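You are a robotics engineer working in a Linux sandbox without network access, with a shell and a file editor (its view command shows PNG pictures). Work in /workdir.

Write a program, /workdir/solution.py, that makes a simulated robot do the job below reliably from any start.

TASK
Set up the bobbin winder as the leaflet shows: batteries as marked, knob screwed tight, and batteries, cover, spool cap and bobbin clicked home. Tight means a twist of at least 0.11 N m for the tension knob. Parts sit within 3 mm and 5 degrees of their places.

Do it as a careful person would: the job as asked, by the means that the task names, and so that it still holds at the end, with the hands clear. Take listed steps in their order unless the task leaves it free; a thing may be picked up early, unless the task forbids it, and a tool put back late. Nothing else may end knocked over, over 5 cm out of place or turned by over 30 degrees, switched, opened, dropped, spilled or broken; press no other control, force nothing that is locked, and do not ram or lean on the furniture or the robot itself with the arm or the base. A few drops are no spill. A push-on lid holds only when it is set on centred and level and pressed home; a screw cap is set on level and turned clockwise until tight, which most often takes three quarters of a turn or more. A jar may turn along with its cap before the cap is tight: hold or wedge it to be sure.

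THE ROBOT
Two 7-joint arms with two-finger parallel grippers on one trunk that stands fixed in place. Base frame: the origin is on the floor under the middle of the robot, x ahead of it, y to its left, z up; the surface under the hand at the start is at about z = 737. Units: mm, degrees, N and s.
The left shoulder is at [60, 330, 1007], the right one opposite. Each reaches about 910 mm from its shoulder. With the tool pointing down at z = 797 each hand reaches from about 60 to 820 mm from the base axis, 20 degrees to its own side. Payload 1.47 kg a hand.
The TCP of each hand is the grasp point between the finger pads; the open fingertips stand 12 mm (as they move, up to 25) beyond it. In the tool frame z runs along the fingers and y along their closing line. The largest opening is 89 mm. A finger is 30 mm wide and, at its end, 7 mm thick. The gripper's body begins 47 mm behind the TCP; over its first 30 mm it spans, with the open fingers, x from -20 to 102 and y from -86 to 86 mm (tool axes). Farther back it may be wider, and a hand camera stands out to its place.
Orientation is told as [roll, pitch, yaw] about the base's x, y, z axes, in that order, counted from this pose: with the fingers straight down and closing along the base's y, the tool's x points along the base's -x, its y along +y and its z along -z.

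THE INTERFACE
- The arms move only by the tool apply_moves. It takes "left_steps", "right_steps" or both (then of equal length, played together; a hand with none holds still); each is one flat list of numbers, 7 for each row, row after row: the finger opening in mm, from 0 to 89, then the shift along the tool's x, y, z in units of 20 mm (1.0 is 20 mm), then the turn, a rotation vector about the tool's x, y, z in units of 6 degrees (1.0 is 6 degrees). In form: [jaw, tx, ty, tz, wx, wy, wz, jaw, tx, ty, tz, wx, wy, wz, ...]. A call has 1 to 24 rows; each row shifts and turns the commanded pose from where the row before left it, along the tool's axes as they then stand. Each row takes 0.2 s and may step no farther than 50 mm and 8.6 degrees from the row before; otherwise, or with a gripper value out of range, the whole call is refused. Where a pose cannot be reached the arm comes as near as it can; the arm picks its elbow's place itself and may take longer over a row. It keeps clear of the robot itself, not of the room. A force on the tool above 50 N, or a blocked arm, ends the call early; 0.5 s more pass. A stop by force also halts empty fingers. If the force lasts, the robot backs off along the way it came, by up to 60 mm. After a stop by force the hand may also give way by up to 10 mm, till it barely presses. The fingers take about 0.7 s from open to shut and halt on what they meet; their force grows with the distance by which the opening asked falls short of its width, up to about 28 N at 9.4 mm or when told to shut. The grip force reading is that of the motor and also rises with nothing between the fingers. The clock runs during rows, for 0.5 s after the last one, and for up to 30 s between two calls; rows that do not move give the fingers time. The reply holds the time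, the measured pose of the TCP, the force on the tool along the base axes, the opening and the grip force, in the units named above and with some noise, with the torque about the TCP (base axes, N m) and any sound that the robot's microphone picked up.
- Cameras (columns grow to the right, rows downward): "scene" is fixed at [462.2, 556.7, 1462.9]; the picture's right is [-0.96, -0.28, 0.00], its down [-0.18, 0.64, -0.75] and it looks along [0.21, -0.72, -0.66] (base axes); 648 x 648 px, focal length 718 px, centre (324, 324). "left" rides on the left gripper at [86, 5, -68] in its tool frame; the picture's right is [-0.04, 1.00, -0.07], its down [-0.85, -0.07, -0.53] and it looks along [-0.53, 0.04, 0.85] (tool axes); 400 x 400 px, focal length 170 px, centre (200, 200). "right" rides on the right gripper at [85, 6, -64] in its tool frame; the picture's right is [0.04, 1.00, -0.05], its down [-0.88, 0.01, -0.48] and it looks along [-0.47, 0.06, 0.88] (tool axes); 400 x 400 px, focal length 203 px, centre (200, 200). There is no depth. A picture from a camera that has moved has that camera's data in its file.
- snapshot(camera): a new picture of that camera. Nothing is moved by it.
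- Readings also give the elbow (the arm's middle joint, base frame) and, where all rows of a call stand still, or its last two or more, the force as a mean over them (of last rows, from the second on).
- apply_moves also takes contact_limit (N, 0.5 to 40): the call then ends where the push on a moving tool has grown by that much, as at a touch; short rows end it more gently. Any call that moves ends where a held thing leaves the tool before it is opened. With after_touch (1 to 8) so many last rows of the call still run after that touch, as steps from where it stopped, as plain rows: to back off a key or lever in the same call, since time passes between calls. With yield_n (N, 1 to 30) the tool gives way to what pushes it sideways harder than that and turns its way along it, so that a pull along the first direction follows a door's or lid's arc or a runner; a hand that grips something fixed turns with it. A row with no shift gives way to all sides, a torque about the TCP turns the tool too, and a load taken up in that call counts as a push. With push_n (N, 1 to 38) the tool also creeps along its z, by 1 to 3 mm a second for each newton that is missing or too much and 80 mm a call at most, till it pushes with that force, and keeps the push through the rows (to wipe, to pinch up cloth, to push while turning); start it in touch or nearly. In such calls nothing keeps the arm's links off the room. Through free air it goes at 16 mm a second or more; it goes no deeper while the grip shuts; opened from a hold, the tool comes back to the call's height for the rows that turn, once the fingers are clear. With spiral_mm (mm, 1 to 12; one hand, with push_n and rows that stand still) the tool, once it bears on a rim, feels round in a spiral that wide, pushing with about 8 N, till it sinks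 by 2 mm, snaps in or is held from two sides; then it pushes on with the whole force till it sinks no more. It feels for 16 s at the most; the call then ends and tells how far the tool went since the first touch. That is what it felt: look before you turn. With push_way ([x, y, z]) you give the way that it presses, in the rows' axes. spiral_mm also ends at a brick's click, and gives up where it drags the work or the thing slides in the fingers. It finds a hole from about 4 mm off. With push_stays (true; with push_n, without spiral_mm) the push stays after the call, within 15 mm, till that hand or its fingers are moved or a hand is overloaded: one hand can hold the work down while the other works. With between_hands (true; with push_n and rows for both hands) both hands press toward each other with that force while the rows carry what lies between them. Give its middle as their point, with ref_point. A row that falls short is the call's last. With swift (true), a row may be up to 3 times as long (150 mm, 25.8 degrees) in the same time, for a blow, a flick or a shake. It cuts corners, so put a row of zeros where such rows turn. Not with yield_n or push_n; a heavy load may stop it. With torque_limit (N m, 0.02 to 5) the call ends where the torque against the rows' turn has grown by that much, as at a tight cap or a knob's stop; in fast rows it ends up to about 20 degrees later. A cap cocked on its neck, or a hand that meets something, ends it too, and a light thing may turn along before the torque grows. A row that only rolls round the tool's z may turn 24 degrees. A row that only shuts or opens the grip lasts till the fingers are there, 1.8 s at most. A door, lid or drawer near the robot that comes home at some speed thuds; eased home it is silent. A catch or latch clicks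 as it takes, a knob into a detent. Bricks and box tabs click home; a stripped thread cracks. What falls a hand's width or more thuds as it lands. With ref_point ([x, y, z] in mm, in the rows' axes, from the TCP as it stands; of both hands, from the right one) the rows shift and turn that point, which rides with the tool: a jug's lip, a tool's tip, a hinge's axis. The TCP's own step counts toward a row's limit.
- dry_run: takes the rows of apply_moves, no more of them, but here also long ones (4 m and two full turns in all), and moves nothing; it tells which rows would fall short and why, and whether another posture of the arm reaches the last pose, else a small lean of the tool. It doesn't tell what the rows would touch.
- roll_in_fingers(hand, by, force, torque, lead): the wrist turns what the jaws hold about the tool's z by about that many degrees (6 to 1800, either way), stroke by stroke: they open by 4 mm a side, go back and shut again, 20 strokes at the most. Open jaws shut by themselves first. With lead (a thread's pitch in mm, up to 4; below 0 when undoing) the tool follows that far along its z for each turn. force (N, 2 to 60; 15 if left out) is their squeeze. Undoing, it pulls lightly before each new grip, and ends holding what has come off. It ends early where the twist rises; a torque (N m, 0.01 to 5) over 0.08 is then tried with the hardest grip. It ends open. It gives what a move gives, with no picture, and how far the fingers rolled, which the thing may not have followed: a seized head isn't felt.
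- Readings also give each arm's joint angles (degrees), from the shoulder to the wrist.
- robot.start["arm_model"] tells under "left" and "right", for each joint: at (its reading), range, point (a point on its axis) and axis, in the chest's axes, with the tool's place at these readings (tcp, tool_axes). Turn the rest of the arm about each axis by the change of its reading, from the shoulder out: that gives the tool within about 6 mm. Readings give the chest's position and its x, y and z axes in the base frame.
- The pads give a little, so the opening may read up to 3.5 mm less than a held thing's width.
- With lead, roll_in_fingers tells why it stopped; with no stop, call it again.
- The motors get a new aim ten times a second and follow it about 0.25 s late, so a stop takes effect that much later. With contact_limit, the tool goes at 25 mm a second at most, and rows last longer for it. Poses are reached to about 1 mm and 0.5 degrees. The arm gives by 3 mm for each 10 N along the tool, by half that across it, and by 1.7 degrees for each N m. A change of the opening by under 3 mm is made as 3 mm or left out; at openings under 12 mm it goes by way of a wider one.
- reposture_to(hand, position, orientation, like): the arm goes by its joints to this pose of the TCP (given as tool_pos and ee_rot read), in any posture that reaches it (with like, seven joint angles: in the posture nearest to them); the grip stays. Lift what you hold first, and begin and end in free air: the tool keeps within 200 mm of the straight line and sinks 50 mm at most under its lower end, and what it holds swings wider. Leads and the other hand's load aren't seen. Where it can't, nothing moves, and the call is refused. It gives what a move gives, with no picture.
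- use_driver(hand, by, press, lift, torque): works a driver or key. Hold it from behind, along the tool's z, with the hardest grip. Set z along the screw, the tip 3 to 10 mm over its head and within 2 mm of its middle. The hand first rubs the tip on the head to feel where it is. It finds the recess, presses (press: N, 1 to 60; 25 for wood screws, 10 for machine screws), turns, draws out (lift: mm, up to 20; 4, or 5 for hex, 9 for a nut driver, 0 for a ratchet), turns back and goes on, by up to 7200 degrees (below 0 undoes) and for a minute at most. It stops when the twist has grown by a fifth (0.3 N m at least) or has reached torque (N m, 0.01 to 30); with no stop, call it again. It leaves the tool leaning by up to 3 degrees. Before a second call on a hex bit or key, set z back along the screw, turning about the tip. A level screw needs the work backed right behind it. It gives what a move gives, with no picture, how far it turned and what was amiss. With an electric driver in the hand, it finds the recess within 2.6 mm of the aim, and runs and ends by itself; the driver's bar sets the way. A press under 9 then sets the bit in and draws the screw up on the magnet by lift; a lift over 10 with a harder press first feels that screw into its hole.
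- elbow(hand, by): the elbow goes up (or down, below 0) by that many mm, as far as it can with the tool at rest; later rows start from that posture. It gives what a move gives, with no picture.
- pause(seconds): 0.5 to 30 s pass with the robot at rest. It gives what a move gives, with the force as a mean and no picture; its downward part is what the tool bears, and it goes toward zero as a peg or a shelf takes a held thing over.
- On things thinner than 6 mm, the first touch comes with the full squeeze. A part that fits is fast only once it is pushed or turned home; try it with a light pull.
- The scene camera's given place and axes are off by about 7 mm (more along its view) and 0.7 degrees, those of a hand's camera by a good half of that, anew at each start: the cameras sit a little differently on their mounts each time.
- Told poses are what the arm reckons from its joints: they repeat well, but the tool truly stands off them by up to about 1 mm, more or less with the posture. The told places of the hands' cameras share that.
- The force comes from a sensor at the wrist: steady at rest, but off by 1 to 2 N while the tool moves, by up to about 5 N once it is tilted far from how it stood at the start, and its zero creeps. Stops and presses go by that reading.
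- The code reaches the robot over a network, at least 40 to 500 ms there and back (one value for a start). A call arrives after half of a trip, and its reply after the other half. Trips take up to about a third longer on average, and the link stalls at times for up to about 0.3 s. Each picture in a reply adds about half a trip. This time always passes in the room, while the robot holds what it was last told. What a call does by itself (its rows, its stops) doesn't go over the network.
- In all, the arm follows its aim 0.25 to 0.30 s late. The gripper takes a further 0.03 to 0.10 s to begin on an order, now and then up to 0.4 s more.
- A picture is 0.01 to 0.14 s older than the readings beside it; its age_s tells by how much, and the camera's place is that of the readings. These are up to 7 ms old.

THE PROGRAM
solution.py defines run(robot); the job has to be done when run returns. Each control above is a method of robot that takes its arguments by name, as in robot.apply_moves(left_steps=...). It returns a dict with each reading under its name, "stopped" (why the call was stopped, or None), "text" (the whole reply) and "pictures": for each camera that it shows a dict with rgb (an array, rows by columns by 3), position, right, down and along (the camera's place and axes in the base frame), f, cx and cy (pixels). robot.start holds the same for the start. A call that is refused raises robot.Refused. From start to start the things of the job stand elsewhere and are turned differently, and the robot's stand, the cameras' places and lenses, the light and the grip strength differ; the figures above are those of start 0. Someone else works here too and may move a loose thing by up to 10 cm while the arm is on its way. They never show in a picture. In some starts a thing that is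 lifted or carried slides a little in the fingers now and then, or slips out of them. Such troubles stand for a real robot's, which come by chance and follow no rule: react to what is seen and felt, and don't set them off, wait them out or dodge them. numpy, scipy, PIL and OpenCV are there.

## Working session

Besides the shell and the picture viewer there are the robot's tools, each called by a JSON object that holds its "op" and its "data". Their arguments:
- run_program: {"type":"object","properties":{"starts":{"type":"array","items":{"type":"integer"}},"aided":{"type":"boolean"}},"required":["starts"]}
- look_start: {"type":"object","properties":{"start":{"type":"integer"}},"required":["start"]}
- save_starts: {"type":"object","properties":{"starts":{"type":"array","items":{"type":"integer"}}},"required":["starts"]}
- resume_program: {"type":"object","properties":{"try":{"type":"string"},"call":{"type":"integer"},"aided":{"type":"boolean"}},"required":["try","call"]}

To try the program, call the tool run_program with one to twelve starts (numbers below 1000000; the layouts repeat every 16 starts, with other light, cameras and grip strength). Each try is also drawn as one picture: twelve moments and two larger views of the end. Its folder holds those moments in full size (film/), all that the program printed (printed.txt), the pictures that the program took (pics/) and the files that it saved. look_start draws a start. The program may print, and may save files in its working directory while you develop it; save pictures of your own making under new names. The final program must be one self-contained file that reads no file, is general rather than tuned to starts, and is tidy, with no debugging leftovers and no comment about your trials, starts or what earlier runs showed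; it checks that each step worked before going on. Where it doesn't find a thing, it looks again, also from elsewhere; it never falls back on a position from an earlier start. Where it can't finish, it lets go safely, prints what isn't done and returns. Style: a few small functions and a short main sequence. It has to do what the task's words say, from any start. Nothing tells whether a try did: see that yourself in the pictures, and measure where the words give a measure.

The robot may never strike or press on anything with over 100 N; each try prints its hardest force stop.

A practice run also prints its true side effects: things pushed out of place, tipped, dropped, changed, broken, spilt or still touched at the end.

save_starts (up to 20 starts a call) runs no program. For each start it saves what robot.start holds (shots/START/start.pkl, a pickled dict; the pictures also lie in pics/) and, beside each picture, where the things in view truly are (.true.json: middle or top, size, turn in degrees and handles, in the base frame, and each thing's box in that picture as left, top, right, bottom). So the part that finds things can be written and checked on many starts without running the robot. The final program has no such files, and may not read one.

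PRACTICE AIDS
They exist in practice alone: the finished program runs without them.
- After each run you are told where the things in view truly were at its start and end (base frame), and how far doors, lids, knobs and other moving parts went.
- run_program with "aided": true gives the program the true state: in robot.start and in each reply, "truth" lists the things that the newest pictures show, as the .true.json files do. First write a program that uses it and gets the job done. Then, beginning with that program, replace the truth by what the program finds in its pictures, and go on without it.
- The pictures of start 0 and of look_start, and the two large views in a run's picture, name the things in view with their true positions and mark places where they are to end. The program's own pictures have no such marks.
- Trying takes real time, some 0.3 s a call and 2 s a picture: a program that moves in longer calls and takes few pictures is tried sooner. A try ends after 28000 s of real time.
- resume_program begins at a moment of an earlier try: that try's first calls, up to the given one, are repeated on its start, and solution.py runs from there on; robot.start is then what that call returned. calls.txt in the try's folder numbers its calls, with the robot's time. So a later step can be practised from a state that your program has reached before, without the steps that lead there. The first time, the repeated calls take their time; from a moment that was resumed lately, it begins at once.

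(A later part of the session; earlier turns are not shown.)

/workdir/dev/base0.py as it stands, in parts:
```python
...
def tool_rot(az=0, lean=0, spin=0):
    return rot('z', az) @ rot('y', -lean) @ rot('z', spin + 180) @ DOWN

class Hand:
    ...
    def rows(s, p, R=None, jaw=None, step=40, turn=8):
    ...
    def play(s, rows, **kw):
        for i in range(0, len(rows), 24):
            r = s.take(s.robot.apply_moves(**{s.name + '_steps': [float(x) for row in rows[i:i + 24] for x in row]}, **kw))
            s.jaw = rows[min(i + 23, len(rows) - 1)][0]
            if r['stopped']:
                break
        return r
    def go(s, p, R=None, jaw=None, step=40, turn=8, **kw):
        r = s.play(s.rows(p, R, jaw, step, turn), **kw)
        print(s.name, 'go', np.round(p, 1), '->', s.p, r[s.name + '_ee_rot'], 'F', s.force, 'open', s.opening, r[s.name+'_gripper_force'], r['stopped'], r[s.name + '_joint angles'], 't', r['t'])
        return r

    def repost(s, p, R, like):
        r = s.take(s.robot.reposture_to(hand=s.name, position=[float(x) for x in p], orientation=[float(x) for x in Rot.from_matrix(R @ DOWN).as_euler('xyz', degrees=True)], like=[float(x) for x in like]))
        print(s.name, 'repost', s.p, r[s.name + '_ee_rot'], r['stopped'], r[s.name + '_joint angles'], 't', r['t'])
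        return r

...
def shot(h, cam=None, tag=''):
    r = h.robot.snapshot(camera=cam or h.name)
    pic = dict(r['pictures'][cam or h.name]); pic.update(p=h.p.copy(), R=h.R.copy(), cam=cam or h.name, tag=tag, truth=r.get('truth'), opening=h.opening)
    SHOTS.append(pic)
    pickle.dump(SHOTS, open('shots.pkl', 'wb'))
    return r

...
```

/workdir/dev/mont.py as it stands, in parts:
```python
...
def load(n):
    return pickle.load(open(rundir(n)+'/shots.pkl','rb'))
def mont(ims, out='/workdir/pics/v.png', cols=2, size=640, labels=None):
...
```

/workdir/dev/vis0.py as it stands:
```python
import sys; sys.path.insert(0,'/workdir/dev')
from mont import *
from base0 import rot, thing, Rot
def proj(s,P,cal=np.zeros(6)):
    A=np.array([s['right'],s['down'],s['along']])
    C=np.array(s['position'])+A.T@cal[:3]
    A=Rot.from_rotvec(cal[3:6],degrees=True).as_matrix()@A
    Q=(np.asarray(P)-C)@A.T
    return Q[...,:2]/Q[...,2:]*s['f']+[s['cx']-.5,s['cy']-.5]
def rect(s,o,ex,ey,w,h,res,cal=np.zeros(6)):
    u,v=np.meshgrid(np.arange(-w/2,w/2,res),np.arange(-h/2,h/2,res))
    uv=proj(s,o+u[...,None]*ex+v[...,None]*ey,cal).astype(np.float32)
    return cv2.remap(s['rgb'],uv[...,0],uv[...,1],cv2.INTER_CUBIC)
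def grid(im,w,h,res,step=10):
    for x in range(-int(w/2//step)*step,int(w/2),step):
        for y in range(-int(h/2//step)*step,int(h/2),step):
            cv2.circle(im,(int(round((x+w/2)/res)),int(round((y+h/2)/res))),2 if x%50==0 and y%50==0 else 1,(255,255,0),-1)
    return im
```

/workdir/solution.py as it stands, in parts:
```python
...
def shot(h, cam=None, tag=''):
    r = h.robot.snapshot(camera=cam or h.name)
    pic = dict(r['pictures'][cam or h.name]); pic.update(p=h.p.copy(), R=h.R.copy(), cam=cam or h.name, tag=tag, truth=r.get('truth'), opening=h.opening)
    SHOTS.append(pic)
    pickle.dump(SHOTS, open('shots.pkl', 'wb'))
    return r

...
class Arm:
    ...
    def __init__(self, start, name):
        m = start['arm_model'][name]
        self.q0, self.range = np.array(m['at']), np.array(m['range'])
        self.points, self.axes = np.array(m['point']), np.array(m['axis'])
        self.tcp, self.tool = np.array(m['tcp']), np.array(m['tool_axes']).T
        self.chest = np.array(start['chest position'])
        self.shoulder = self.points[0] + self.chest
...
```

View /workdir/pics/v.png

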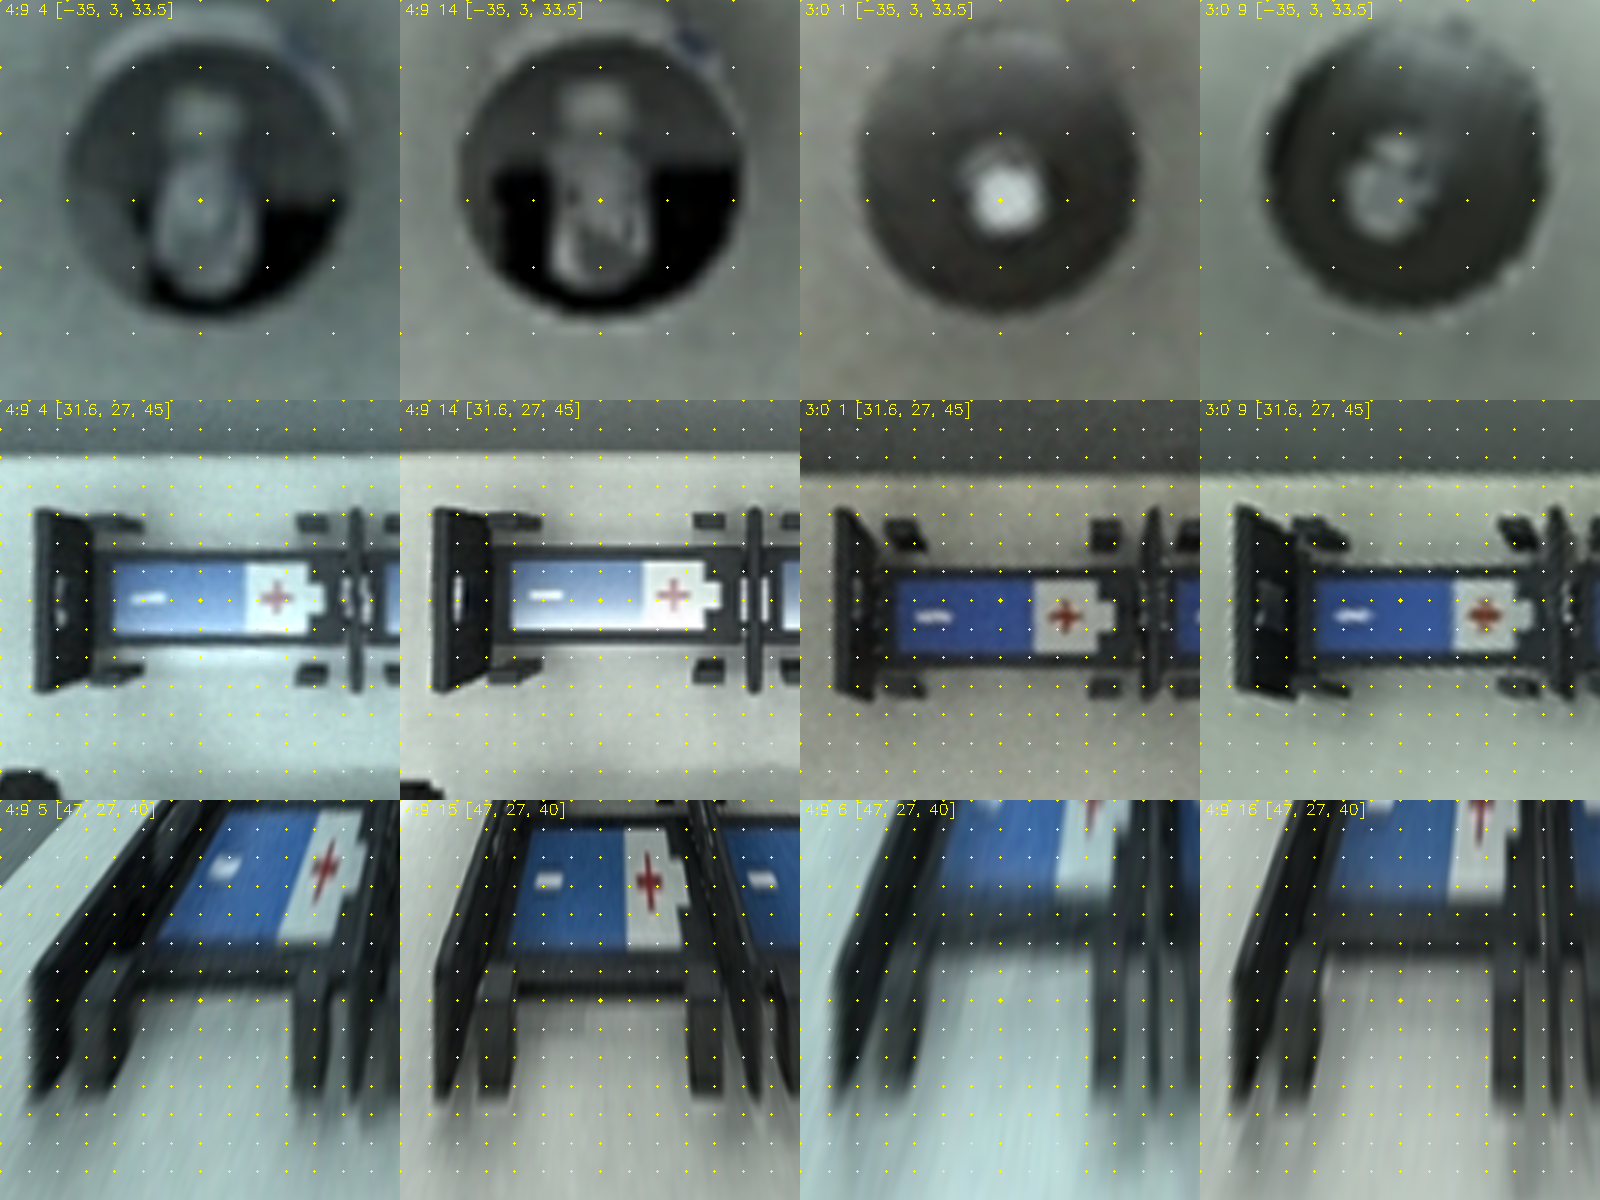

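```bash
cd /workdir
cat dev/base0.py dev/kin.py > solution.py; cat >> solution.py <<'EOF'
def run(robot):
    import builtins
    log = open('log.txt', 'w'); globals()['print'] = lambda *a: builtins.print(*a, file=log, flush=True)
    L, R = Hand(robot, 'left'), Hand(robot, 'right')
    L.repost([450, 330, 980], tool_rot(0, 20), [0, 0, 0, 110, 0, 50, 0])
    R.repost([450, -300, 980], tool_rot(0, 20), [0, 0, 0, 110, 0, 50, 0])
    R.go([530, -44, 830], tool_rot(0, 0), jaw=20)
    def st(rows, **k):
        r = R.play([[20, *(np.array(x[:3]) / 20), *(np.array(x[3:]) / 6)] for x in rows], **k)
        print(len(rows), rows[0], R.p, r['right_ee_rot'], R.force, r['stopped'], r['t'])
    z = [0] * 6
    st([z]); st([z] * 5)
    for i in range(4): st([[.3, 0, 0, 0, 0, 0]])
    for i in range(4): st([[-.3, 0, 0, 0, 0, 0]])
    for i in range(3): st([[0, .3, 0, 0, 0, 0]])
    for i in range(3): st([[0, -.3, 0, 0, 0, 0]])
    for i in range(2):
        st([[0, 40, 0, 0, 0, 0]] * 2); st([z]); st([z] * 5)
        st([[0, -10, 0, 0, 0, 0]] * 8); st([z]); st([z] * 5)
    for i in range(3): st([[0, 0, 2, 0, 0, 0]] * 5)
    R.go([530, -44, 775])
    R.go([570, -44, 775], step=2, contact_limit=8)
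    print(R.r['text'])
    R.go([520, -44, 775]); R.go([600, -100, 960], tool_rot(20, 30)); shot(R)
EOF
```

```text
(no output)
```

{"op": "run_program", "data": {"starts": [9], "aided": true}}

```text
start 9: the program ran to its end; ended at 52 s after 39 calls; force stops 0; side effects: none; picture: runs/005_start9/film.png
truly, at the start (base frame, mm): large thread spool middle [738.0, -248.0, 772.0], turned -141.0 degrees; battery middle [658.0, 154.0, 757.0], turned 177.0 degrees; battery middle [659.0, 239.0, 757.0], turned 180.0 degrees; battery cover middle [754.0, 191.0, 762.0], turned 33.0 degrees; tension knob middle [642.0, -225.0, 753.0], turned -17.0 degrees; spool cap middle [711.0, -334.0, 753.0], turned 106.0 degrees; large bobbin middle [637.0, -318.0, 750.0], turned 114.0 degrees; bobbin winder middle [637.0, -44.0, 791.0], turned -90.0 degrees; green-edged project board middle [657.0, -44.0, 741.0], turned -90.0 degrees
truly, at the end (base frame, mm): large thread spool middle [738.0, -248.0, 772.0], turned -141.0 degrees; battery middle [658.0, 154.0, 757.0], turned 177.0 degrees; battery middle [659.0, 239.0, 757.0], turned 180.0 degrees; battery cover middle [754.0, 191.0, 762.0], turned 33.0 degrees; tension knob middle [642.0, -225.0, 753.0], turned -17.0 degrees; spool cap middle [711.0, -334.0, 753.0], turned 106.0 degrees; large bobbin middle [637.0, -318.0, 750.0], turned 114.0 degrees; bobbin winder middle [638.0, -44.0, 791.0], turned -90.0 degrees; green-edged project board middle [657.0, -44.0, 741.0], turned -90.0 degrees; bobbin winder leaflet middle [942.0, -5.0, 868.0], turned -94.0 degrees
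```

```bash
cd /workdir; grep -v "^left_" runs/005*/log.txt | cut -c1-260
```

```text
left repost [449.8 330.4 979.7] [0.0, 19.8, -179.8] None [-37.0, -36.3, 34.1, 148.2, 29.7, 46.1, -22.5] t 3.2
right repost [ 450.4 -299.5  979.2] [-0.2, 19.8, 179.8] None [-35.5, -37.2, 37.4, 147.7, 30.8, 46.4, -18.4] t 6.6
right go [530 -44 830] -> [529.5 -44.8 829.8] [0.5, 0.0, -179.9] F [ 0.8 -0.2  0. ] open 19.8 0.0 None [-104.0, -36.4, 128.4, 106.3, 34.2, 54.7, 8.9] t 8.9
1 [0, 0, 0, 0, 0, 0] [529.5 -44.9 829.8] [0.3, 0.1, -179.9] [0.1 0.  0.1] None 9.7
5 [0, 0, 0, 0, 0, 0] [529.4 -44.9 829.8] [0.3, 0.1, -179.9] [ 0.3 -0.2  0. ] None 11.3
1 [0.3, 0, 0, 0, 0, 0] [529.4 -44.9 829.8] [0.3, 0.1, -179.9] [-0.2  0.1  0.1] None 12.2
1 [0.3, 0, 0, 0, 0, 0] [530.1 -44.5 830.5] [0.3, 0.1, -179.9] [ 0.4 -0.4  0. ] None 13.0
1 [0.3, 0, 0, 0, 0, 0] [530.1 -44.4 830.5] [0.3, 0.1, -179.9] [ 0.2 -0.3  0.2] None 13.8
1 [0.3, 0, 0, 0, 0, 0] [530.7 -45.4 830.8] [0.3, 0.1, -179.9] [ 0.4 -0.2  0. ] None 14.6
1 [-0.3, 0, 0, 0, 0, 0] [530.6 -45.3 830.8] [0.3, 0.1, -179.9] [ 0.3 -0.2 -0.2] None 15.4
1 [-0.3, 0, 0, 0, 0, 0] [530.6 -45.3 830.8] [0.3, 0.1, -179.9] [ 0.3 -0.5 -0.1] None 16.3
1 [-0.3, 0, 0, 0, 0, 0] [530.1 -44.3 829.7] [0.3, 0.1, -179.8] [0.3 0.2 0. ] None 17.1
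1 [-0.3, 0, 0, 0, 0, 0] [529.2 -45.  830.9] [0.3, 0.1, -179.9] [ 0.2  0.  -0.2] None 17.9
1 [0, 0.3, 0, 0, 0, 0] [529.3 -45.  830.8] [0.3, 0.1, -179.9] [ 0.4  0.1 -0.3] None 18.7
1 [0, 0.3, 0, 0, 0, 0] [529.9 -45.8 830.8] [0.3, 0.1, -179.9] [ 0.3 -0.1 -0.4] None 19.5
1 [0, 0.3, 0, 0, 0, 0] [529.8 -45.8 830.8] [0.3, 0.1, -179.9] [ 0.3 -0.4 -0.1] None 20.4
1 [0, -0.3, 0, 0, 0, 0] [529.8 -45.8 830.8] [0.3, 0.1, -179.9] [ 0.3 -0.2 -0.5] None 21.2
1 [0, -0.3, 0, 0, 0, 0] [529.8 -45.8 830.8] [0.3, 0.1, -179.9] [ 0.5 -0.2 -0.2] None 22.0
1 [0, -0.3, 0, 0, 0, 0] [529.2 -44.8 830.6] [0.3, 0.1, -179.9] [ 0.2 -0.3 -0.2] None 22.8
2 [0, 40, 0, 0, 0, 0] [ 529.1 -124.6  830.1] [0.2, 0.1, -179.8] [ 0.   0.  -0.3] None 23.8
1 [0, 0, 0, 0, 0, 0] [ 529.6 -125.   830.5] [0.3, 0.1, -179.9] [ 0.3 -0.3 -0.1] None 24.6
5 [0, 0, 0, 0, 0, 0] [ 529.6 -124.9  830.4] [0.3, 0.1, -179.9] [ 0.   0.  -0.5] None 26.3
8 [0, -10, 0, 0, 0, 0] [529.4 -45.  830.2] [0.4, 0.1, -179.9] [ 0.1 -0.4 -0.3] None 28.5
1 [0, 0, 0, 0, 0, 0] [529.5 -44.8 830.5] [0.3, 0.1, -179.9] [ 0.1 -0.4 -0.1] None 29.3
5 [0, 0, 0, 0, 0, 0] [529.5 -44.8 830.5] [0.3, 0.1, -179.9] [ 0.1 -0.4 -0.5] None 30.9
2 [0, 40, 0, 0, 0, 0] [ 528.8 -125.3  830.5] [0.2, 0.1, -179.8] [ 0.2 -0.1 -0.1] None 31.9
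1 [0, 0, 0, 0, 0, 0] [ 529.8 -125.   830.2] [0.3, 0.1, -179.9] [ 0.3 -0.1  0.2] None 32.8
5 [0, 0, 0, 0, 0, 0] [ 529.7 -125.   830.2] [0.3, 0.1, -179.9] [0.2 0.  0.1] None 34.4
8 [0, -10, 0, 0, 0, 0] [529.8 -45.1 830. ] [0.4, 0.1, -179.9] [ 0.3 -0.1 -0.1] None 36.6
1 [0, 0, 0, 0, 0, 0] [529.7 -45.3 829.9] [0.3, 0.1, -179.9] [ 0.4 -0.1 -0.1] None 37.4
5 [0, 0, 0, 0, 0, 0] [529.7 -45.2 829.9] [0.3, 0.1, -179.9] [ 0.2 -0.1  0. ] None 39.1
5 [0, 0, 2, 0, 0, 0] [529.6 -44.8 820.2] [0.3, 0.1, -179.9] [0.8 0.2 0. ] None 40.7
5 [0, 0, 2, 0, 0, 0] [529.7 -44.7 810.4] [0.3, 0.1, -179.9] [ 0.  -0.1  0. ] None 42.3
5 [0, 0, 2, 0, 0, 0] [529.6 -45.1 800. ] [0.3, 0.0, -179.9] [ 0.3 -0.2  0. ] None 43.9
right go [530 -44 775] -> [530.5 -44.1 775.6] [0.3, 0.1, -179.9] F [0.  0.  0.1] open 19.8 0.0 None [-107.3, -41.8, 133.2, 106.9, 39.5, 49.2, 5.8] t 44.7
right go [570 -44 775] -> [557.7 -43.7 774.9] [0.2, -0.1, 179.9] F [0.1 0.  0.2] open 19.8 0.1 stopped in row 17 (right hand): the force on the tool changed by as much as was asked; the commanded pose now lies on the row's line, as far along as the tool got [-
t: 48.8
right_tool_pos: [557.7, -43.7, 774.9]
right_ee_rot: [0.2, -0.1, 179.9]
right_wrist_force: [0.1, 0.0, 0.2]
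right_moment: [0.0, 0.02, -0.01]
right_opening: 19.8
right_gripper_force: 0.1
right_joint angles: [-112.3, -45.1, 135.1, 100.4, 39.3, 51.8, 5.6]
right_elbow: [183.1, -127.9, 1188.1]
right joints allow a turn about the tool's z of: [180.0, -200.0]
chest position: [0.2, 0.0, 1007.0]
chest axes: [[1.0, 0.0, 0.0], [0.0, 1.0, 0.0], [0.0, 0.0, 1.0]]
stopped in row 17 (right hand): the force on the tool changed by as much as was asked; the commanded pose now lies on the row's line, as far along as the tool got
right go [520 -44 775] -> [519.6 -45.3 774.5] [0.2, 0.0, 179.9] F [0.3 0.  0. ] open 19.8 0.1 None [-105.8, -40.5, 133.0, 109.4, 39.6, 47.9, 6.0] t 49.6
right go [ 600 -100  960] -> [599.6 -97.8 961.1] [-0.1, 30.2, -159.6] F [0.6 0.1 0.1] open 19.8 0.0 None [-94.2, -13.8, 116.6, 122.1, 24.7, 22.8, -14.3] t 51.4
```

```bash
cd /workdir
mkdir -p dev/src; cat > dev/src/a_head.py <<'EOF'
"""Sets up the bobbin winder: batteries, cover, tension knob, spool, spool cap and bobbin.

Poses are 4 x 4 matrices in the base frame; lengths are in mm and angles in degrees.
"""
from dataclasses import dataclass
from itertools import product

import cv2
import numpy as np
from numpy.linalg import inv, norm
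from scipy import ndimage
from scipy.spatial.transform import Rotation


class Failed(Exception):
    """A step did not work."""


# ---------------------------------------------------------------- poses

def shift(x=0.0, y=0.0, z=0.0):
    pose = np.eye(4)
    pose[:3, 3] = x, y, z
    return pose


def turn(x=0.0, y=0.0, z=0.0):
    pose = np.eye(4)
    pose[:3, :3] = cv2.Rodrigues(np.radians([x, y, z]))[0]
    return pose


def turn_of(pose):
    return Rotation.from_matrix(pose[:3, :3]).as_rotvec(degrees=True)


def place_of(pose):
    return pose[:3, 3]


def heading(vector):
    return np.degrees(np.arctan2(vector[1], vector[0]))


def moved(pose, points):
    return np.asarray(points) @ pose[:3, :3].T + pose[:3, 3]


DOWN = turn(x=180)        # fingers down, camera on the far side
TOLD_ZERO = turn(y=180)   # the pose that the robot counts its angles from

EOF
cat > dev/src/c_hand.py <<'EOF'

# ---------------------------------------------------------------- hands

def tip_length(jaw):
    """How far the fingertips stand beyond the TCP at this opening."""
    return np.sqrt(55 ** 2 - ((jaw - 19) / 2) ** 2) - 30


class Hand:
    """One arm with its gripper and its camera."""

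    def __init__(self, robot, name):
        self.robot, self.name = robot, name
        self.shoulder = np.add(robot.start["chest position"], robot.start["arm_model"][name]["point"][0])
        self.mount = np.zeros(6)   # how far the camera sits off its told place
        self.winder = None         # the winder's pose as this arm reckons it
        self.sounds = ""
        self.read(robot.start)
        self.jaw = self.opening

    def read(self, reply, aim=None):
        """Takes over a reply's readings; aim is the commanded pose, where it is known."""
        self.pose = shift(*reply[self.name + "_tool_pos"])
        self.pose[:3, :3] = Rotation.from_euler("xyz", reply[self.name + "_ee_rot"], degrees=True).as_matrix()
        self.pose = self.pose @ TOLD_ZERO
        off = np.eye(4) if aim is None else inv(self.pose) @ aim
        self.aim = self.pose @ shift(*0.6 * place_of(off)) @ turn(*0.6 * turn_of(off))
        self.opening = reply[self.name + "_opening"]
        self.moment = np.array(reply[self.name + "_moment"])
        self.sounds += reply["text"]
        return reply

    def play(self, rows, aim=None, **options):
        steps = [float(value) for row in rows for value in (self.jaw, *row)]
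        reply = self.robot.apply_moves(**{self.name + "_steps": steps}, **options)
        return self.read(reply, None if reply["stopped"] else aim)["stopped"]

    def move(self, goal, step=30.0, swing=8.0, **options):
        """Goes straight to the goal; tells why it stopped, if it did."""
        start = self.aim
        way, spin = place_of(inv(start) @ goal), turn_of(inv(start) @ goal)
        count = int(max(norm(way) / step, norm(spin) / swing)) + 1
        poses = [start @ shift(*way * i / count) @ turn(*spin * i / count) for i in range(count + 1)] + [goal]
        steps = [inv(a) @ b for a, b in zip(poses, poses[1:])]
        rows = [(*place_of(s) / 20, *turn_of(s) / 6) for s in steps]
        for i in range(0, len(rows), 24):
            stopped = self.play(rows[i:i + 24], poses[min(i + 24, len(rows))], **options)
            if stopped:
                return stopped
        return None

    def grip(self, jaw):
        self.jaw = jaw
        self.play([np.zeros(6)], self.aim)

    def stretch(self, pose):
        """How far the wrist is from the shoulder at this pose; the arm is straight at 649."""
        x, y, z = moved(inv(pose), self.shoulder)
        return np.hypot(np.hypot(x, y) - 76, z + 247)

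    def within_reach(self, pose):
        """The pose, drawn toward the shoulder as far as needed."""
        while self.stretch(pose) > 630:
            back = (self.shoulder - place_of(pose))[:2]
            pose = shift(*5 * back / norm(back)) @ pose
        return pose

    def home(self):
        return shift(*self.shoulder + (400, 0, -40)) @ turn(y=-10) @ DOWN

    def unfold(self):
        """Goes home by the joints, into the posture that leaves the wrist free to turn both ways."""
        angles = Rotation.from_matrix((self.home() @ TOLD_ZERO)[:3, :3]).as_euler("xyz", degrees=True)
        self.read(self.robot.reposture_to(hand=self.name, position=place_of(self.home()).tolist(),
                                          orientation=angles.tolist(), like=[0, 0, 0, 110, 0, 50, 0]))

    def look(self):
        return View(self.robot.snapshot(camera=self.name)["pictures"][self.name], self)

EOF
cat > dev/src/dbg.py <<'EOF'

# ---------------------------------------------------------------- development only
import pickle as _pickle, builtins as _b, time as _time
_LOG = open('log.txt', 'w')
def log(*a):
    _b.print(*[np.round(x, 2).tolist() if isinstance(x, (np.ndarray, float, np.floating)) else x for x in a], file=_LOG, flush=True)
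def print(*a):
    _b.print(*a); log('PRINT', *a)
TRUTH = {}
_KNOWN = ('stopped', 'text', 't', 'truth', 'pictures', 'chest position', 'chest axes', 'taken')
class Spy:
    def __init__(s, robot):
        s._r, s.start, s.Refused, s.n, s.shots, s.last = robot, robot.start, robot.Refused, 0, [], robot.start
        s.tag = ''
        s._truth(robot.start)
    def _truth(s, r):
        seen = {}
        for t in r.get('truth') or []:
            seen.setdefault(t['name'], []).append(t)
        TRUTH.update(seen)
    def __getattr__(s, name):
        def call(**k):
            try:
                r = getattr(s._r, name)(**k)
            except s.Refused as e:
                log('REFUSED', name, str(e)[:300]); raise
            s.n += 1
            s._truth(r)
            if name == 'snapshot':
                c = k['camera']; pic = dict(r['pictures'][c]); pic.update(cam=c, truth=r.get('truth'), call=s.n)
                import inspect
                pic['tag'] = s.tag or '<'.join(f.function for f in inspect.stack(0)[2:4])
                if c != 'scene':
                    pic.update(p=np.array(s.last[c + '_tool_pos']), R=Rotation.from_euler('xyz', s.last[c + '_ee_rot'], degrees=True).as_matrix() @ np.diag([-1., 1, -1]), opening=s.last[c + '_opening'])
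                log(f'#{s.n} shot {len(s.shots)} {c} {pic["tag"]}')
                s.shots.append(pic)
            elif name == 'dry_run':
                log(f'#{s.n} dry', r['text'][:200])
            else:
                s.last = r
                h = k.get('hand') or ('left' if 'left_steps' in k else 'right')
                opt = {a: (np.round(b, 2).tolist() if isinstance(b, (list, float)) else b) for a, b in k.items() if 'steps' not in a and a not in ('hand', 'position', 'orientation', 'like', 'push_way')}
                extra = [l for l in r['text'].split('\n') if not l.startswith(('left_', 'right_', 't:', 'chest', 'left joints', 'right joints'))]
                log(f'#{s.n} t{r["t"]} {h[0]} {name[:5]}{len(k.get(h + "_steps", [])) // 7}', opt or '', r[h + '_tool_pos'], r[h + '_ee_rot'], 'F', r[h + '_wrist_force'], 'M', r[h + '_moment'], 'jaw', r[h + '_opening'], r[h + '_gripper_force'], 'q', [int(q) for q in r[h + '_joint angles']], *extra)
            return r
        return call
_run = run
def run(robot):
    spy = Spy(robot)
    try:
        _run(spy)
    finally:
        log('cpu', _time.process_time())
        _pickle.dump(spy.shots, open('shots.pkl', 'wb'))
EOF
cat > dev/collect.py <<'EOF'
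def View(*a): return None
def viewing(hand, target, lean, spin, distance):
    az = heading(target - hand.shoulder)
    R = turn(z=az) @ turn(y=-lean) @ turn(z=spin) @ DOWN
    pose = shift(*target) @ R @ shift(*-(np.array([86, 0, -68]) + distance * np.array([-0.35, 0, 0.94])))
    return pose
def run(robot):
    L, R = Hand(robot, 'left'), Hand(robot, 'right')
    for h in (L, R): h.unfold()
    robot.tag = 'scene'; robot.snapshot(camera='scene')
    for h, sg in ((L, 1), (R, -1)):
        robot.tag = 'survey'
        h.move(shift(580, 130 * sg, 1000) @ turn(y=-28) @ DOWN); h.look()
        W = TRUTH['bobbin winder'][0]; w = np.array(W['centre']); z0 = W['foot_top_z'][0]; w[2] = z0 + 23
        robot.tag = 'calib'
        for lean, spin, d in ((25, -75 * sg, 230), (28, 0, 220), (5, 0, 220), (25, 75 * sg, 230)):
            T = viewing(h, w, lean, spin, d); T[2, 3] = max(T[2, 3], z0 + 140)
            h.move(h.within_reach(T)); h.look()
        names = ['battery', 'battery cover'] if h is L else ['tension knob', 'large thread spool', 'spool cap', 'large bobbin']
        for t in [t for t in robot.start['truth'] if t['name'] in names]:
            robot.tag = t['name']
            T = viewing(h, np.array(t['centre']), 25, 0, 170); T[2, 3] = max(T[2, 3], z0 + 95)
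            h.move(h.within_reach(T)); h.look()
        h.move(h.home())
    if abs(robot.start['left_tool_pos'][0] - 458.5) < .3:
        robot.tag = 'hand'
        for jaw, spin in ((30, 0), (30, 90), (30, -90), (89, 90)):
            L.grip(jaw); L.move(shift(520, 130, 860) @ turn(z=spin) @ DOWN)
            R.move(shift(520, -30, 960) @ turn(z=90) @ turn(y=-50) @ turn(z=-170) @ DOWN if spin else shift(520, -130, 960) @ turn(z=-80) @ DOWN)
            R.move(shift(520, -30, 960) @ turn(z=90) @ turn(y=-50) @ turn(z=-170) @ DOWN); R.look()
EOF
cat dev/src/a_head.py dev/src/c_hand.py dev/collect.py dev/src/dbg.py > solution.py
```

```text
(no output)
```

{"op": "run_program", "data": {"starts": [9], "aided": true}}

```text
start 9: the program ran to its end; ended at 84 s after 59 calls; force stops 0; side effects: none; picture: runs/006_start9/film.png
truly, at the start (base frame, mm): large thread spool middle [738.0, -248.0, 772.0], turned -141.0 degrees; battery middle [658.0, 154.0, 757.0], turned 177.0 degrees; battery middle [659.0, 239.0, 757.0], turned 180.0 degrees; battery cover middle [754.0, 191.0, 762.0], turned 33.0 degrees; tension knob middle [642.0, -225.0, 753.0], turned -17.0 degrees; spool cap middle [711.0, -334.0, 753.0], turned 106.0 degrees; large bobbin middle [637.0, -318.0, 750.0], turned 114.0 degrees; bobbin winder middle [637.0, -44.0, 791.0], turned -90.0 degrees; green-edged project board middle [657.0, -44.0, 741.0], turned -90.0 degrees
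truly, at the end (base frame, mm): battery middle [658.0, 154.0, 757.0], turned 177.0 degrees; battery middle [659.0, 239.0, 757.0], turned 180.0 degrees; battery cover middle [754.0, 191.0, 762.0], turned 33.0 degrees; bobbin winder middle [637.0, -44.0, 791.0], turned -90.0 degrees; green-edged project board middle [657.0, -44.0, 741.0], turned -90.0 degrees; bobbin winder leaflet middle [942.0, -5.0, 868.0], turned -94.0 degrees
```

```bash
cd /workdir; grep -v shot runs/006*/log.txt | cut -c1-230 | sed 's/F .*jaw//' ; python3 dev/mont.py 6 "range(1,22)" 6 300
```

```text
#1 t3.6 l repos0  [460.0, 330.4, 966.7] [0.1, 10.0, -179.9]  88.9 0.0 q [0, -20, 0, 140, 0, 50, 0]
#2 t7.4 r repos0  [460.1, -329.9, 966.5] [0.2, 9.9, 180.0]  88.9 0.0 q [0, -20, 0, 140, 0, 50, 0]
#4 t10.0 l apply9  [580.4, 128.7, 999.8] [0.1, 28.0, -179.8]  88.9 0.1 q [4, 0, 19, 121, -19, 34, 37]
#6 t13.7 l apply15  [585.3, -5.0, 900.5] [-24.2, 6.2, 70.6]  88.9 0.0 q [1, 22, 32, 112, -25, 25, -58]
#8 t16.6 l apply11  [574.8, -4.6, 884.8] [0.0, 28.1, 147.1]  88.9 0.1 q [18, 19, 14, 118, -14, 14, 11]
#10 t18.1 l apply4  [619.2, -32.8, 903.5] [-0.1, 4.8, 147.1]  88.9 0.2 q [22, 39, 15, 73, -11, 63, 6]
#12 t21.1 l apply11  [580.6, -13.9, 900.6] [24.2, 6.1, -136.8]  88.9 0.1 q [31, 19, 2, 113, -1, 22, 76]
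#14 t23.6 l apply9  [597.8, 172.5, 838.8] [0.0, 25.0, 163.4]  88.9 0.1 q [5, 16, 9, 129, -11, 8, 8]
#16 t25.2 l apply4  [597.1, 249.4, 839.3] [0.0, 25.1, 171.3]  88.9 0.0 q [0, 14, 7, 133, -8, 7, 6]
#18 t26.9 l apply5  [692.8, 202.5, 839.1] [0.1, 24.9, 168.8]  88.9 0.1 q [3, 29, 7, 109, -10, 16, 7]
#20 t29.9 l apply11  [459.4, 329.9, 966.4] [0.0, 10.1, -179.7]  88.9 0.1 q [-5, -20, 5, 140, 2, 50, -1]
#21 t32.3 r apply9  [580.0, -129.8, 1000.8] [-0.1, 27.9, 180.0]  88.9 0.2 q [5, 0, 18, 121, -18, 34, 36]
#23 t35.8 r apply14  [582.1, -76.5, 901.8] [24.5, 6.5, -77.2]  88.9 0.1 q [-1, 13, 27, 123, -14, 19, -65]
#25 t38.7 r apply11  [571.6, -76.8, 886.0] [0.0, 27.9, -153.6]  88.9 0.1 q [14, 11, 11, 128, -8, 11, 6]
#27 t40.3 r apply4  [618.7, -53.4, 905.1] [-0.1, 5.0, -153.5]  88.9 0.2 q [16, 29, 12, 89, -7, 57, 4]
#29 t43.2 r apply11  [576.9, -67.6, 900.8] [-24.5, 6.2, 129.8]  88.9 0.1 q [26, 11, 0, 124, 0, 19, 76]
#31 t45.8 r apply9  [675.7, -255.5, 844.0] [0.0, 25.0, -173.1]  88.9 0.0 q [0, 24, 6, 115, -8, 14, 6]
#33 t47.6 r apply5  [580.3, -236.3, 839.3] [0.4, 24.9, -169.5]  88.9 0.0 q [2, 11, 7, 136, -9, 6, 6]
#35 t49.3 r apply5  [647.9, -334.2, 838.7] [0.0, 24.8, 179.7]  88.9 0.2 q [-5, 20, 4, 123, -5, 11, 4]
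#37 t50.8 r apply4  [573.6, -318.7, 839.7] [0.1, 25.1, -178.9]  88.9 0.0 q [-4, 9, 4, 140, -5, 5, 4]
#39 t52.9 r apply7  [460.3, -330.1, 966.5] [0.0, 10.3, -179.9]  88.9 0.1 q [-6, -20, 6, 140, 3, 49, -2]
#40 t54.1 l apply1  [459.7, 329.2, 966.4] [0.0, 10.1, -179.8]  29.6 0.0 q [-5, -20, 5, 140, 2, 50, -1]
#41 t56.6 l apply9  [519.4, 129.4, 859.9] [0.1, -0.2, 179.9]  29.6 0.1 q [5, 14, 18, 118, -6, 48, 27]
#42 t59.6 r apply12  [521.0, -129.8, 959.5] [0.1, -0.1, 100.0]  88.9 0.0 q [-2, 7, 27, 110, -3, 63, 106]
#43 t61.8 r apply8  [520.2, -30.4, 960.2] [-11.8, -49.3, 105.4]  88.9 0.0 q [-15, 9, 35, 120, 59, 50, 59]
#45 t62.7 l apply1  [519.3, 129.7, 859.8] [0.1, -0.1, 179.9]  29.6 0.0 q [5, 14, 18, 118, -6, 48, 27]
#46 t66.0 l apply13  [519.5, 129.4, 859.9] [0.1, -0.1, -90.0]  29.6 0.1 q [16, 13, 7, 118, -2, 47, 115]
#47 t67.0 r apply2  [520.2, -30.5, 960.2] [-11.7, -49.2, 105.4]  88.9 0.1 q [-15, 9, 35, 120, 59, 50, 59]
#48 t68.0 r apply2  [520.0, -29.5, 960.3] [-11.9, -48.8, 105.5]  88.9 0.0 q [-15, 9, 35, 120, 58, 49, 59]
#50 t68.9 l apply1  [519.5, 129.3, 859.9] [0.1, -0.1, -90.0]  29.6 0.0 q [16, 13, 7, 118, -2, 47, 115]
#51 t73.3 l apply24  [519.7, 130.0, 859.1] [-0.1, 0.0, 19.0]  29.6 0.0 q [87, 96, -108, 112, 89, 109, 175] left hand out of reach, approached as far as the arm can: row 15 (row 15: join
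#52 t74.4 r apply2  [520.0, -29.8, 960.3] [-11.9, -48.8, 105.5]  88.9 0.0 q [-15, 9, 35, 120, 58, 49, 59]
#53 t75.4 r apply2  [520.0, -29.8, 960.3] [-11.9, -48.8, 105.5]  88.9 0.1 q [-15, 9, 35, 120, 58, 49, 59]
#55 t77.9 l apply1  [519.4, 128.6, 860.3] [0.0, -0.1, 19.0]  88.9 0.1 q [87, 96, -108, 112, 88, 109, 175]
#56 t82.1 l apply18  [519.4, 129.3, 859.3] [0.0, 0.1, -115.7]  88.9 0.1 q [87, 95, -107, 111, 88, 108, 40]
#57 t83.2 r apply2  [520.1, -29.9, 960.3] [-11.7, -49.2, 105.4]  88.9 0.1 q [-15, 9, 35, 120, 59, 50, 59]
#58 t84.2 r apply2  [520.0, -29.9, 960.2] [-11.7, -49.2, 105.4]  88.9 0.0 q [-15, 9, 35, 120, 59, 50, 59]
cpu 0.55
```

View /workdir/pics/v.png

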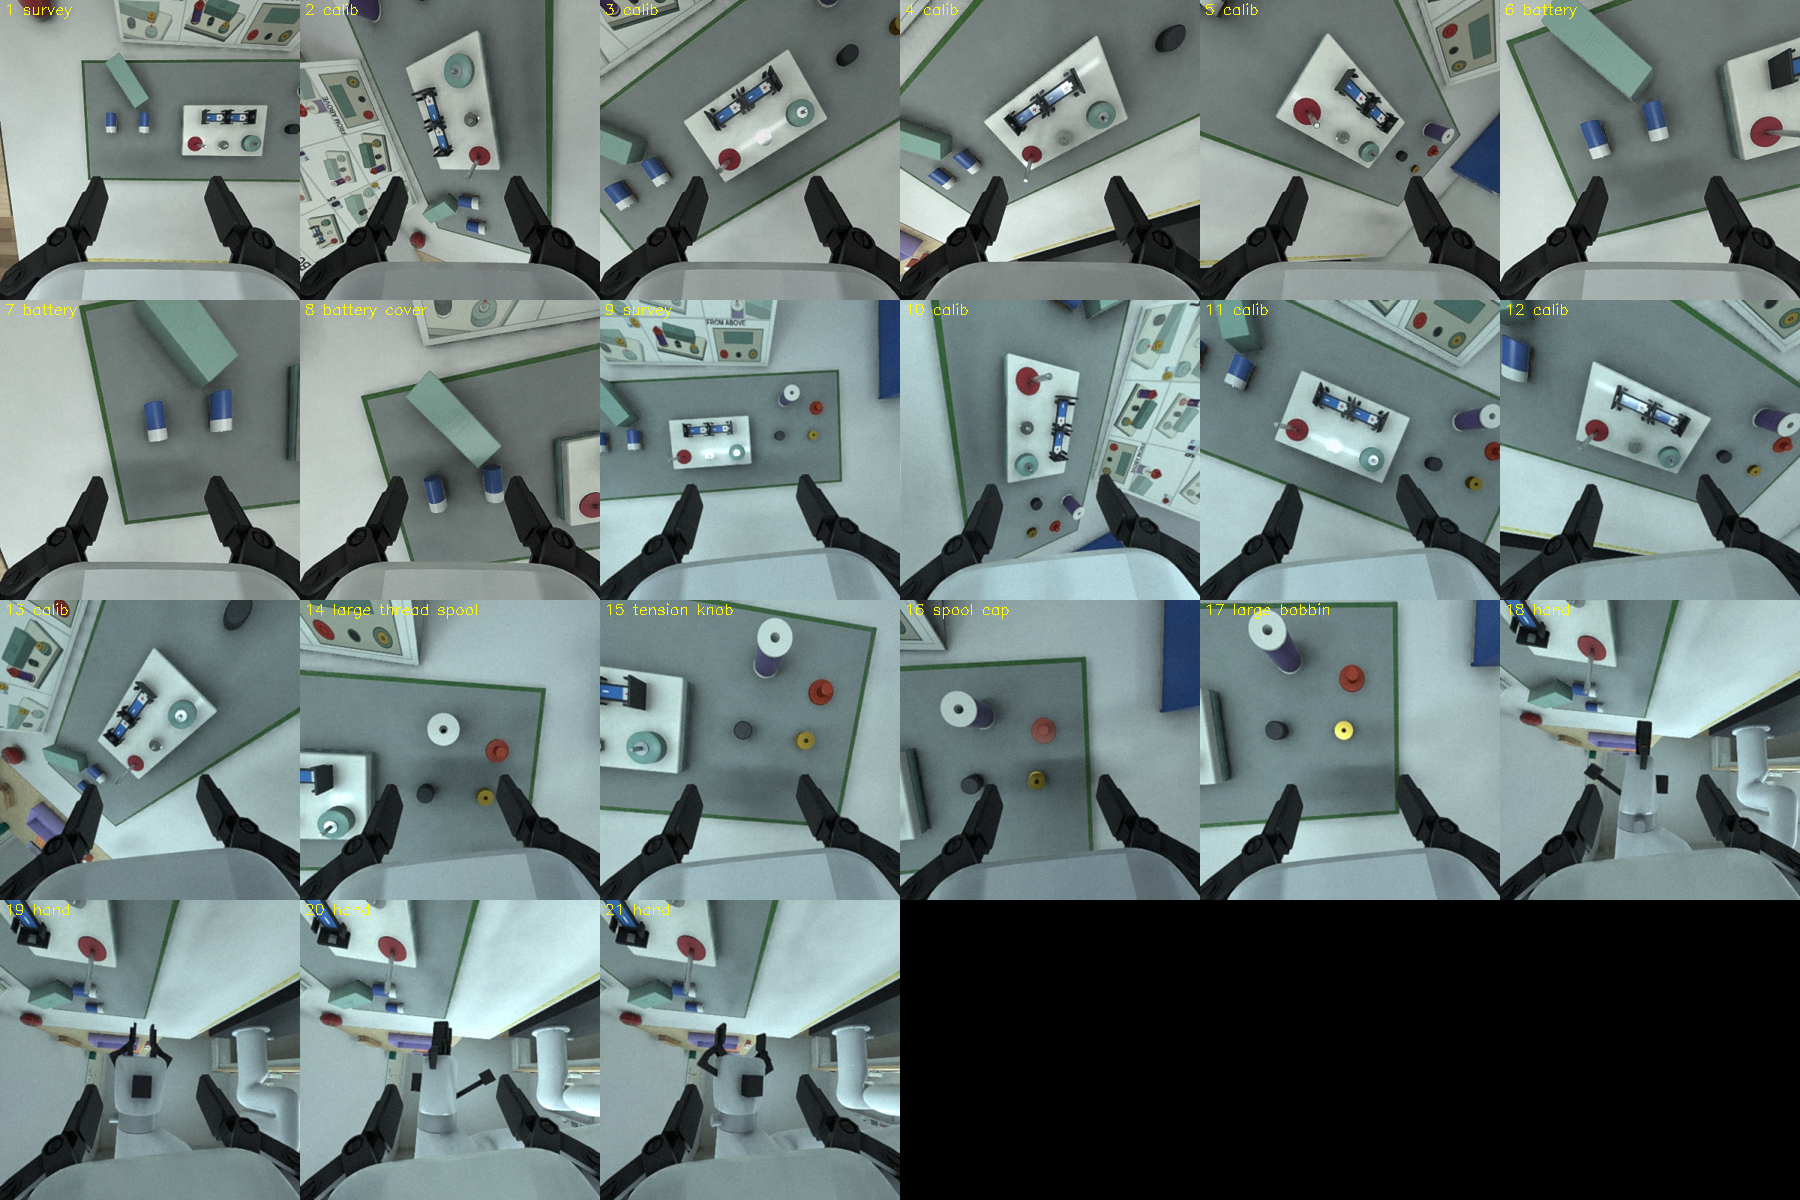

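```bash
cd /workdir/dev; cat > t.py <<'EOF'
from geo import *
S=load('6'); cal=np.array([0.51,2.83,-6.17,0.15,0.1,0.2])
ims=[grid(rect(S[i],np.array([519.4,130.5,859.9+70]),np.array([1,0,0]),np.array([0,0,-1]),240,210,.3,cal),240,210,.3) for i in (18,19)]
mont([np.clip(i*1.5,0,255).astype(np.uint8) for i in ims],size=800)
EOF
python3 t.py
```

```text
(no output)
```

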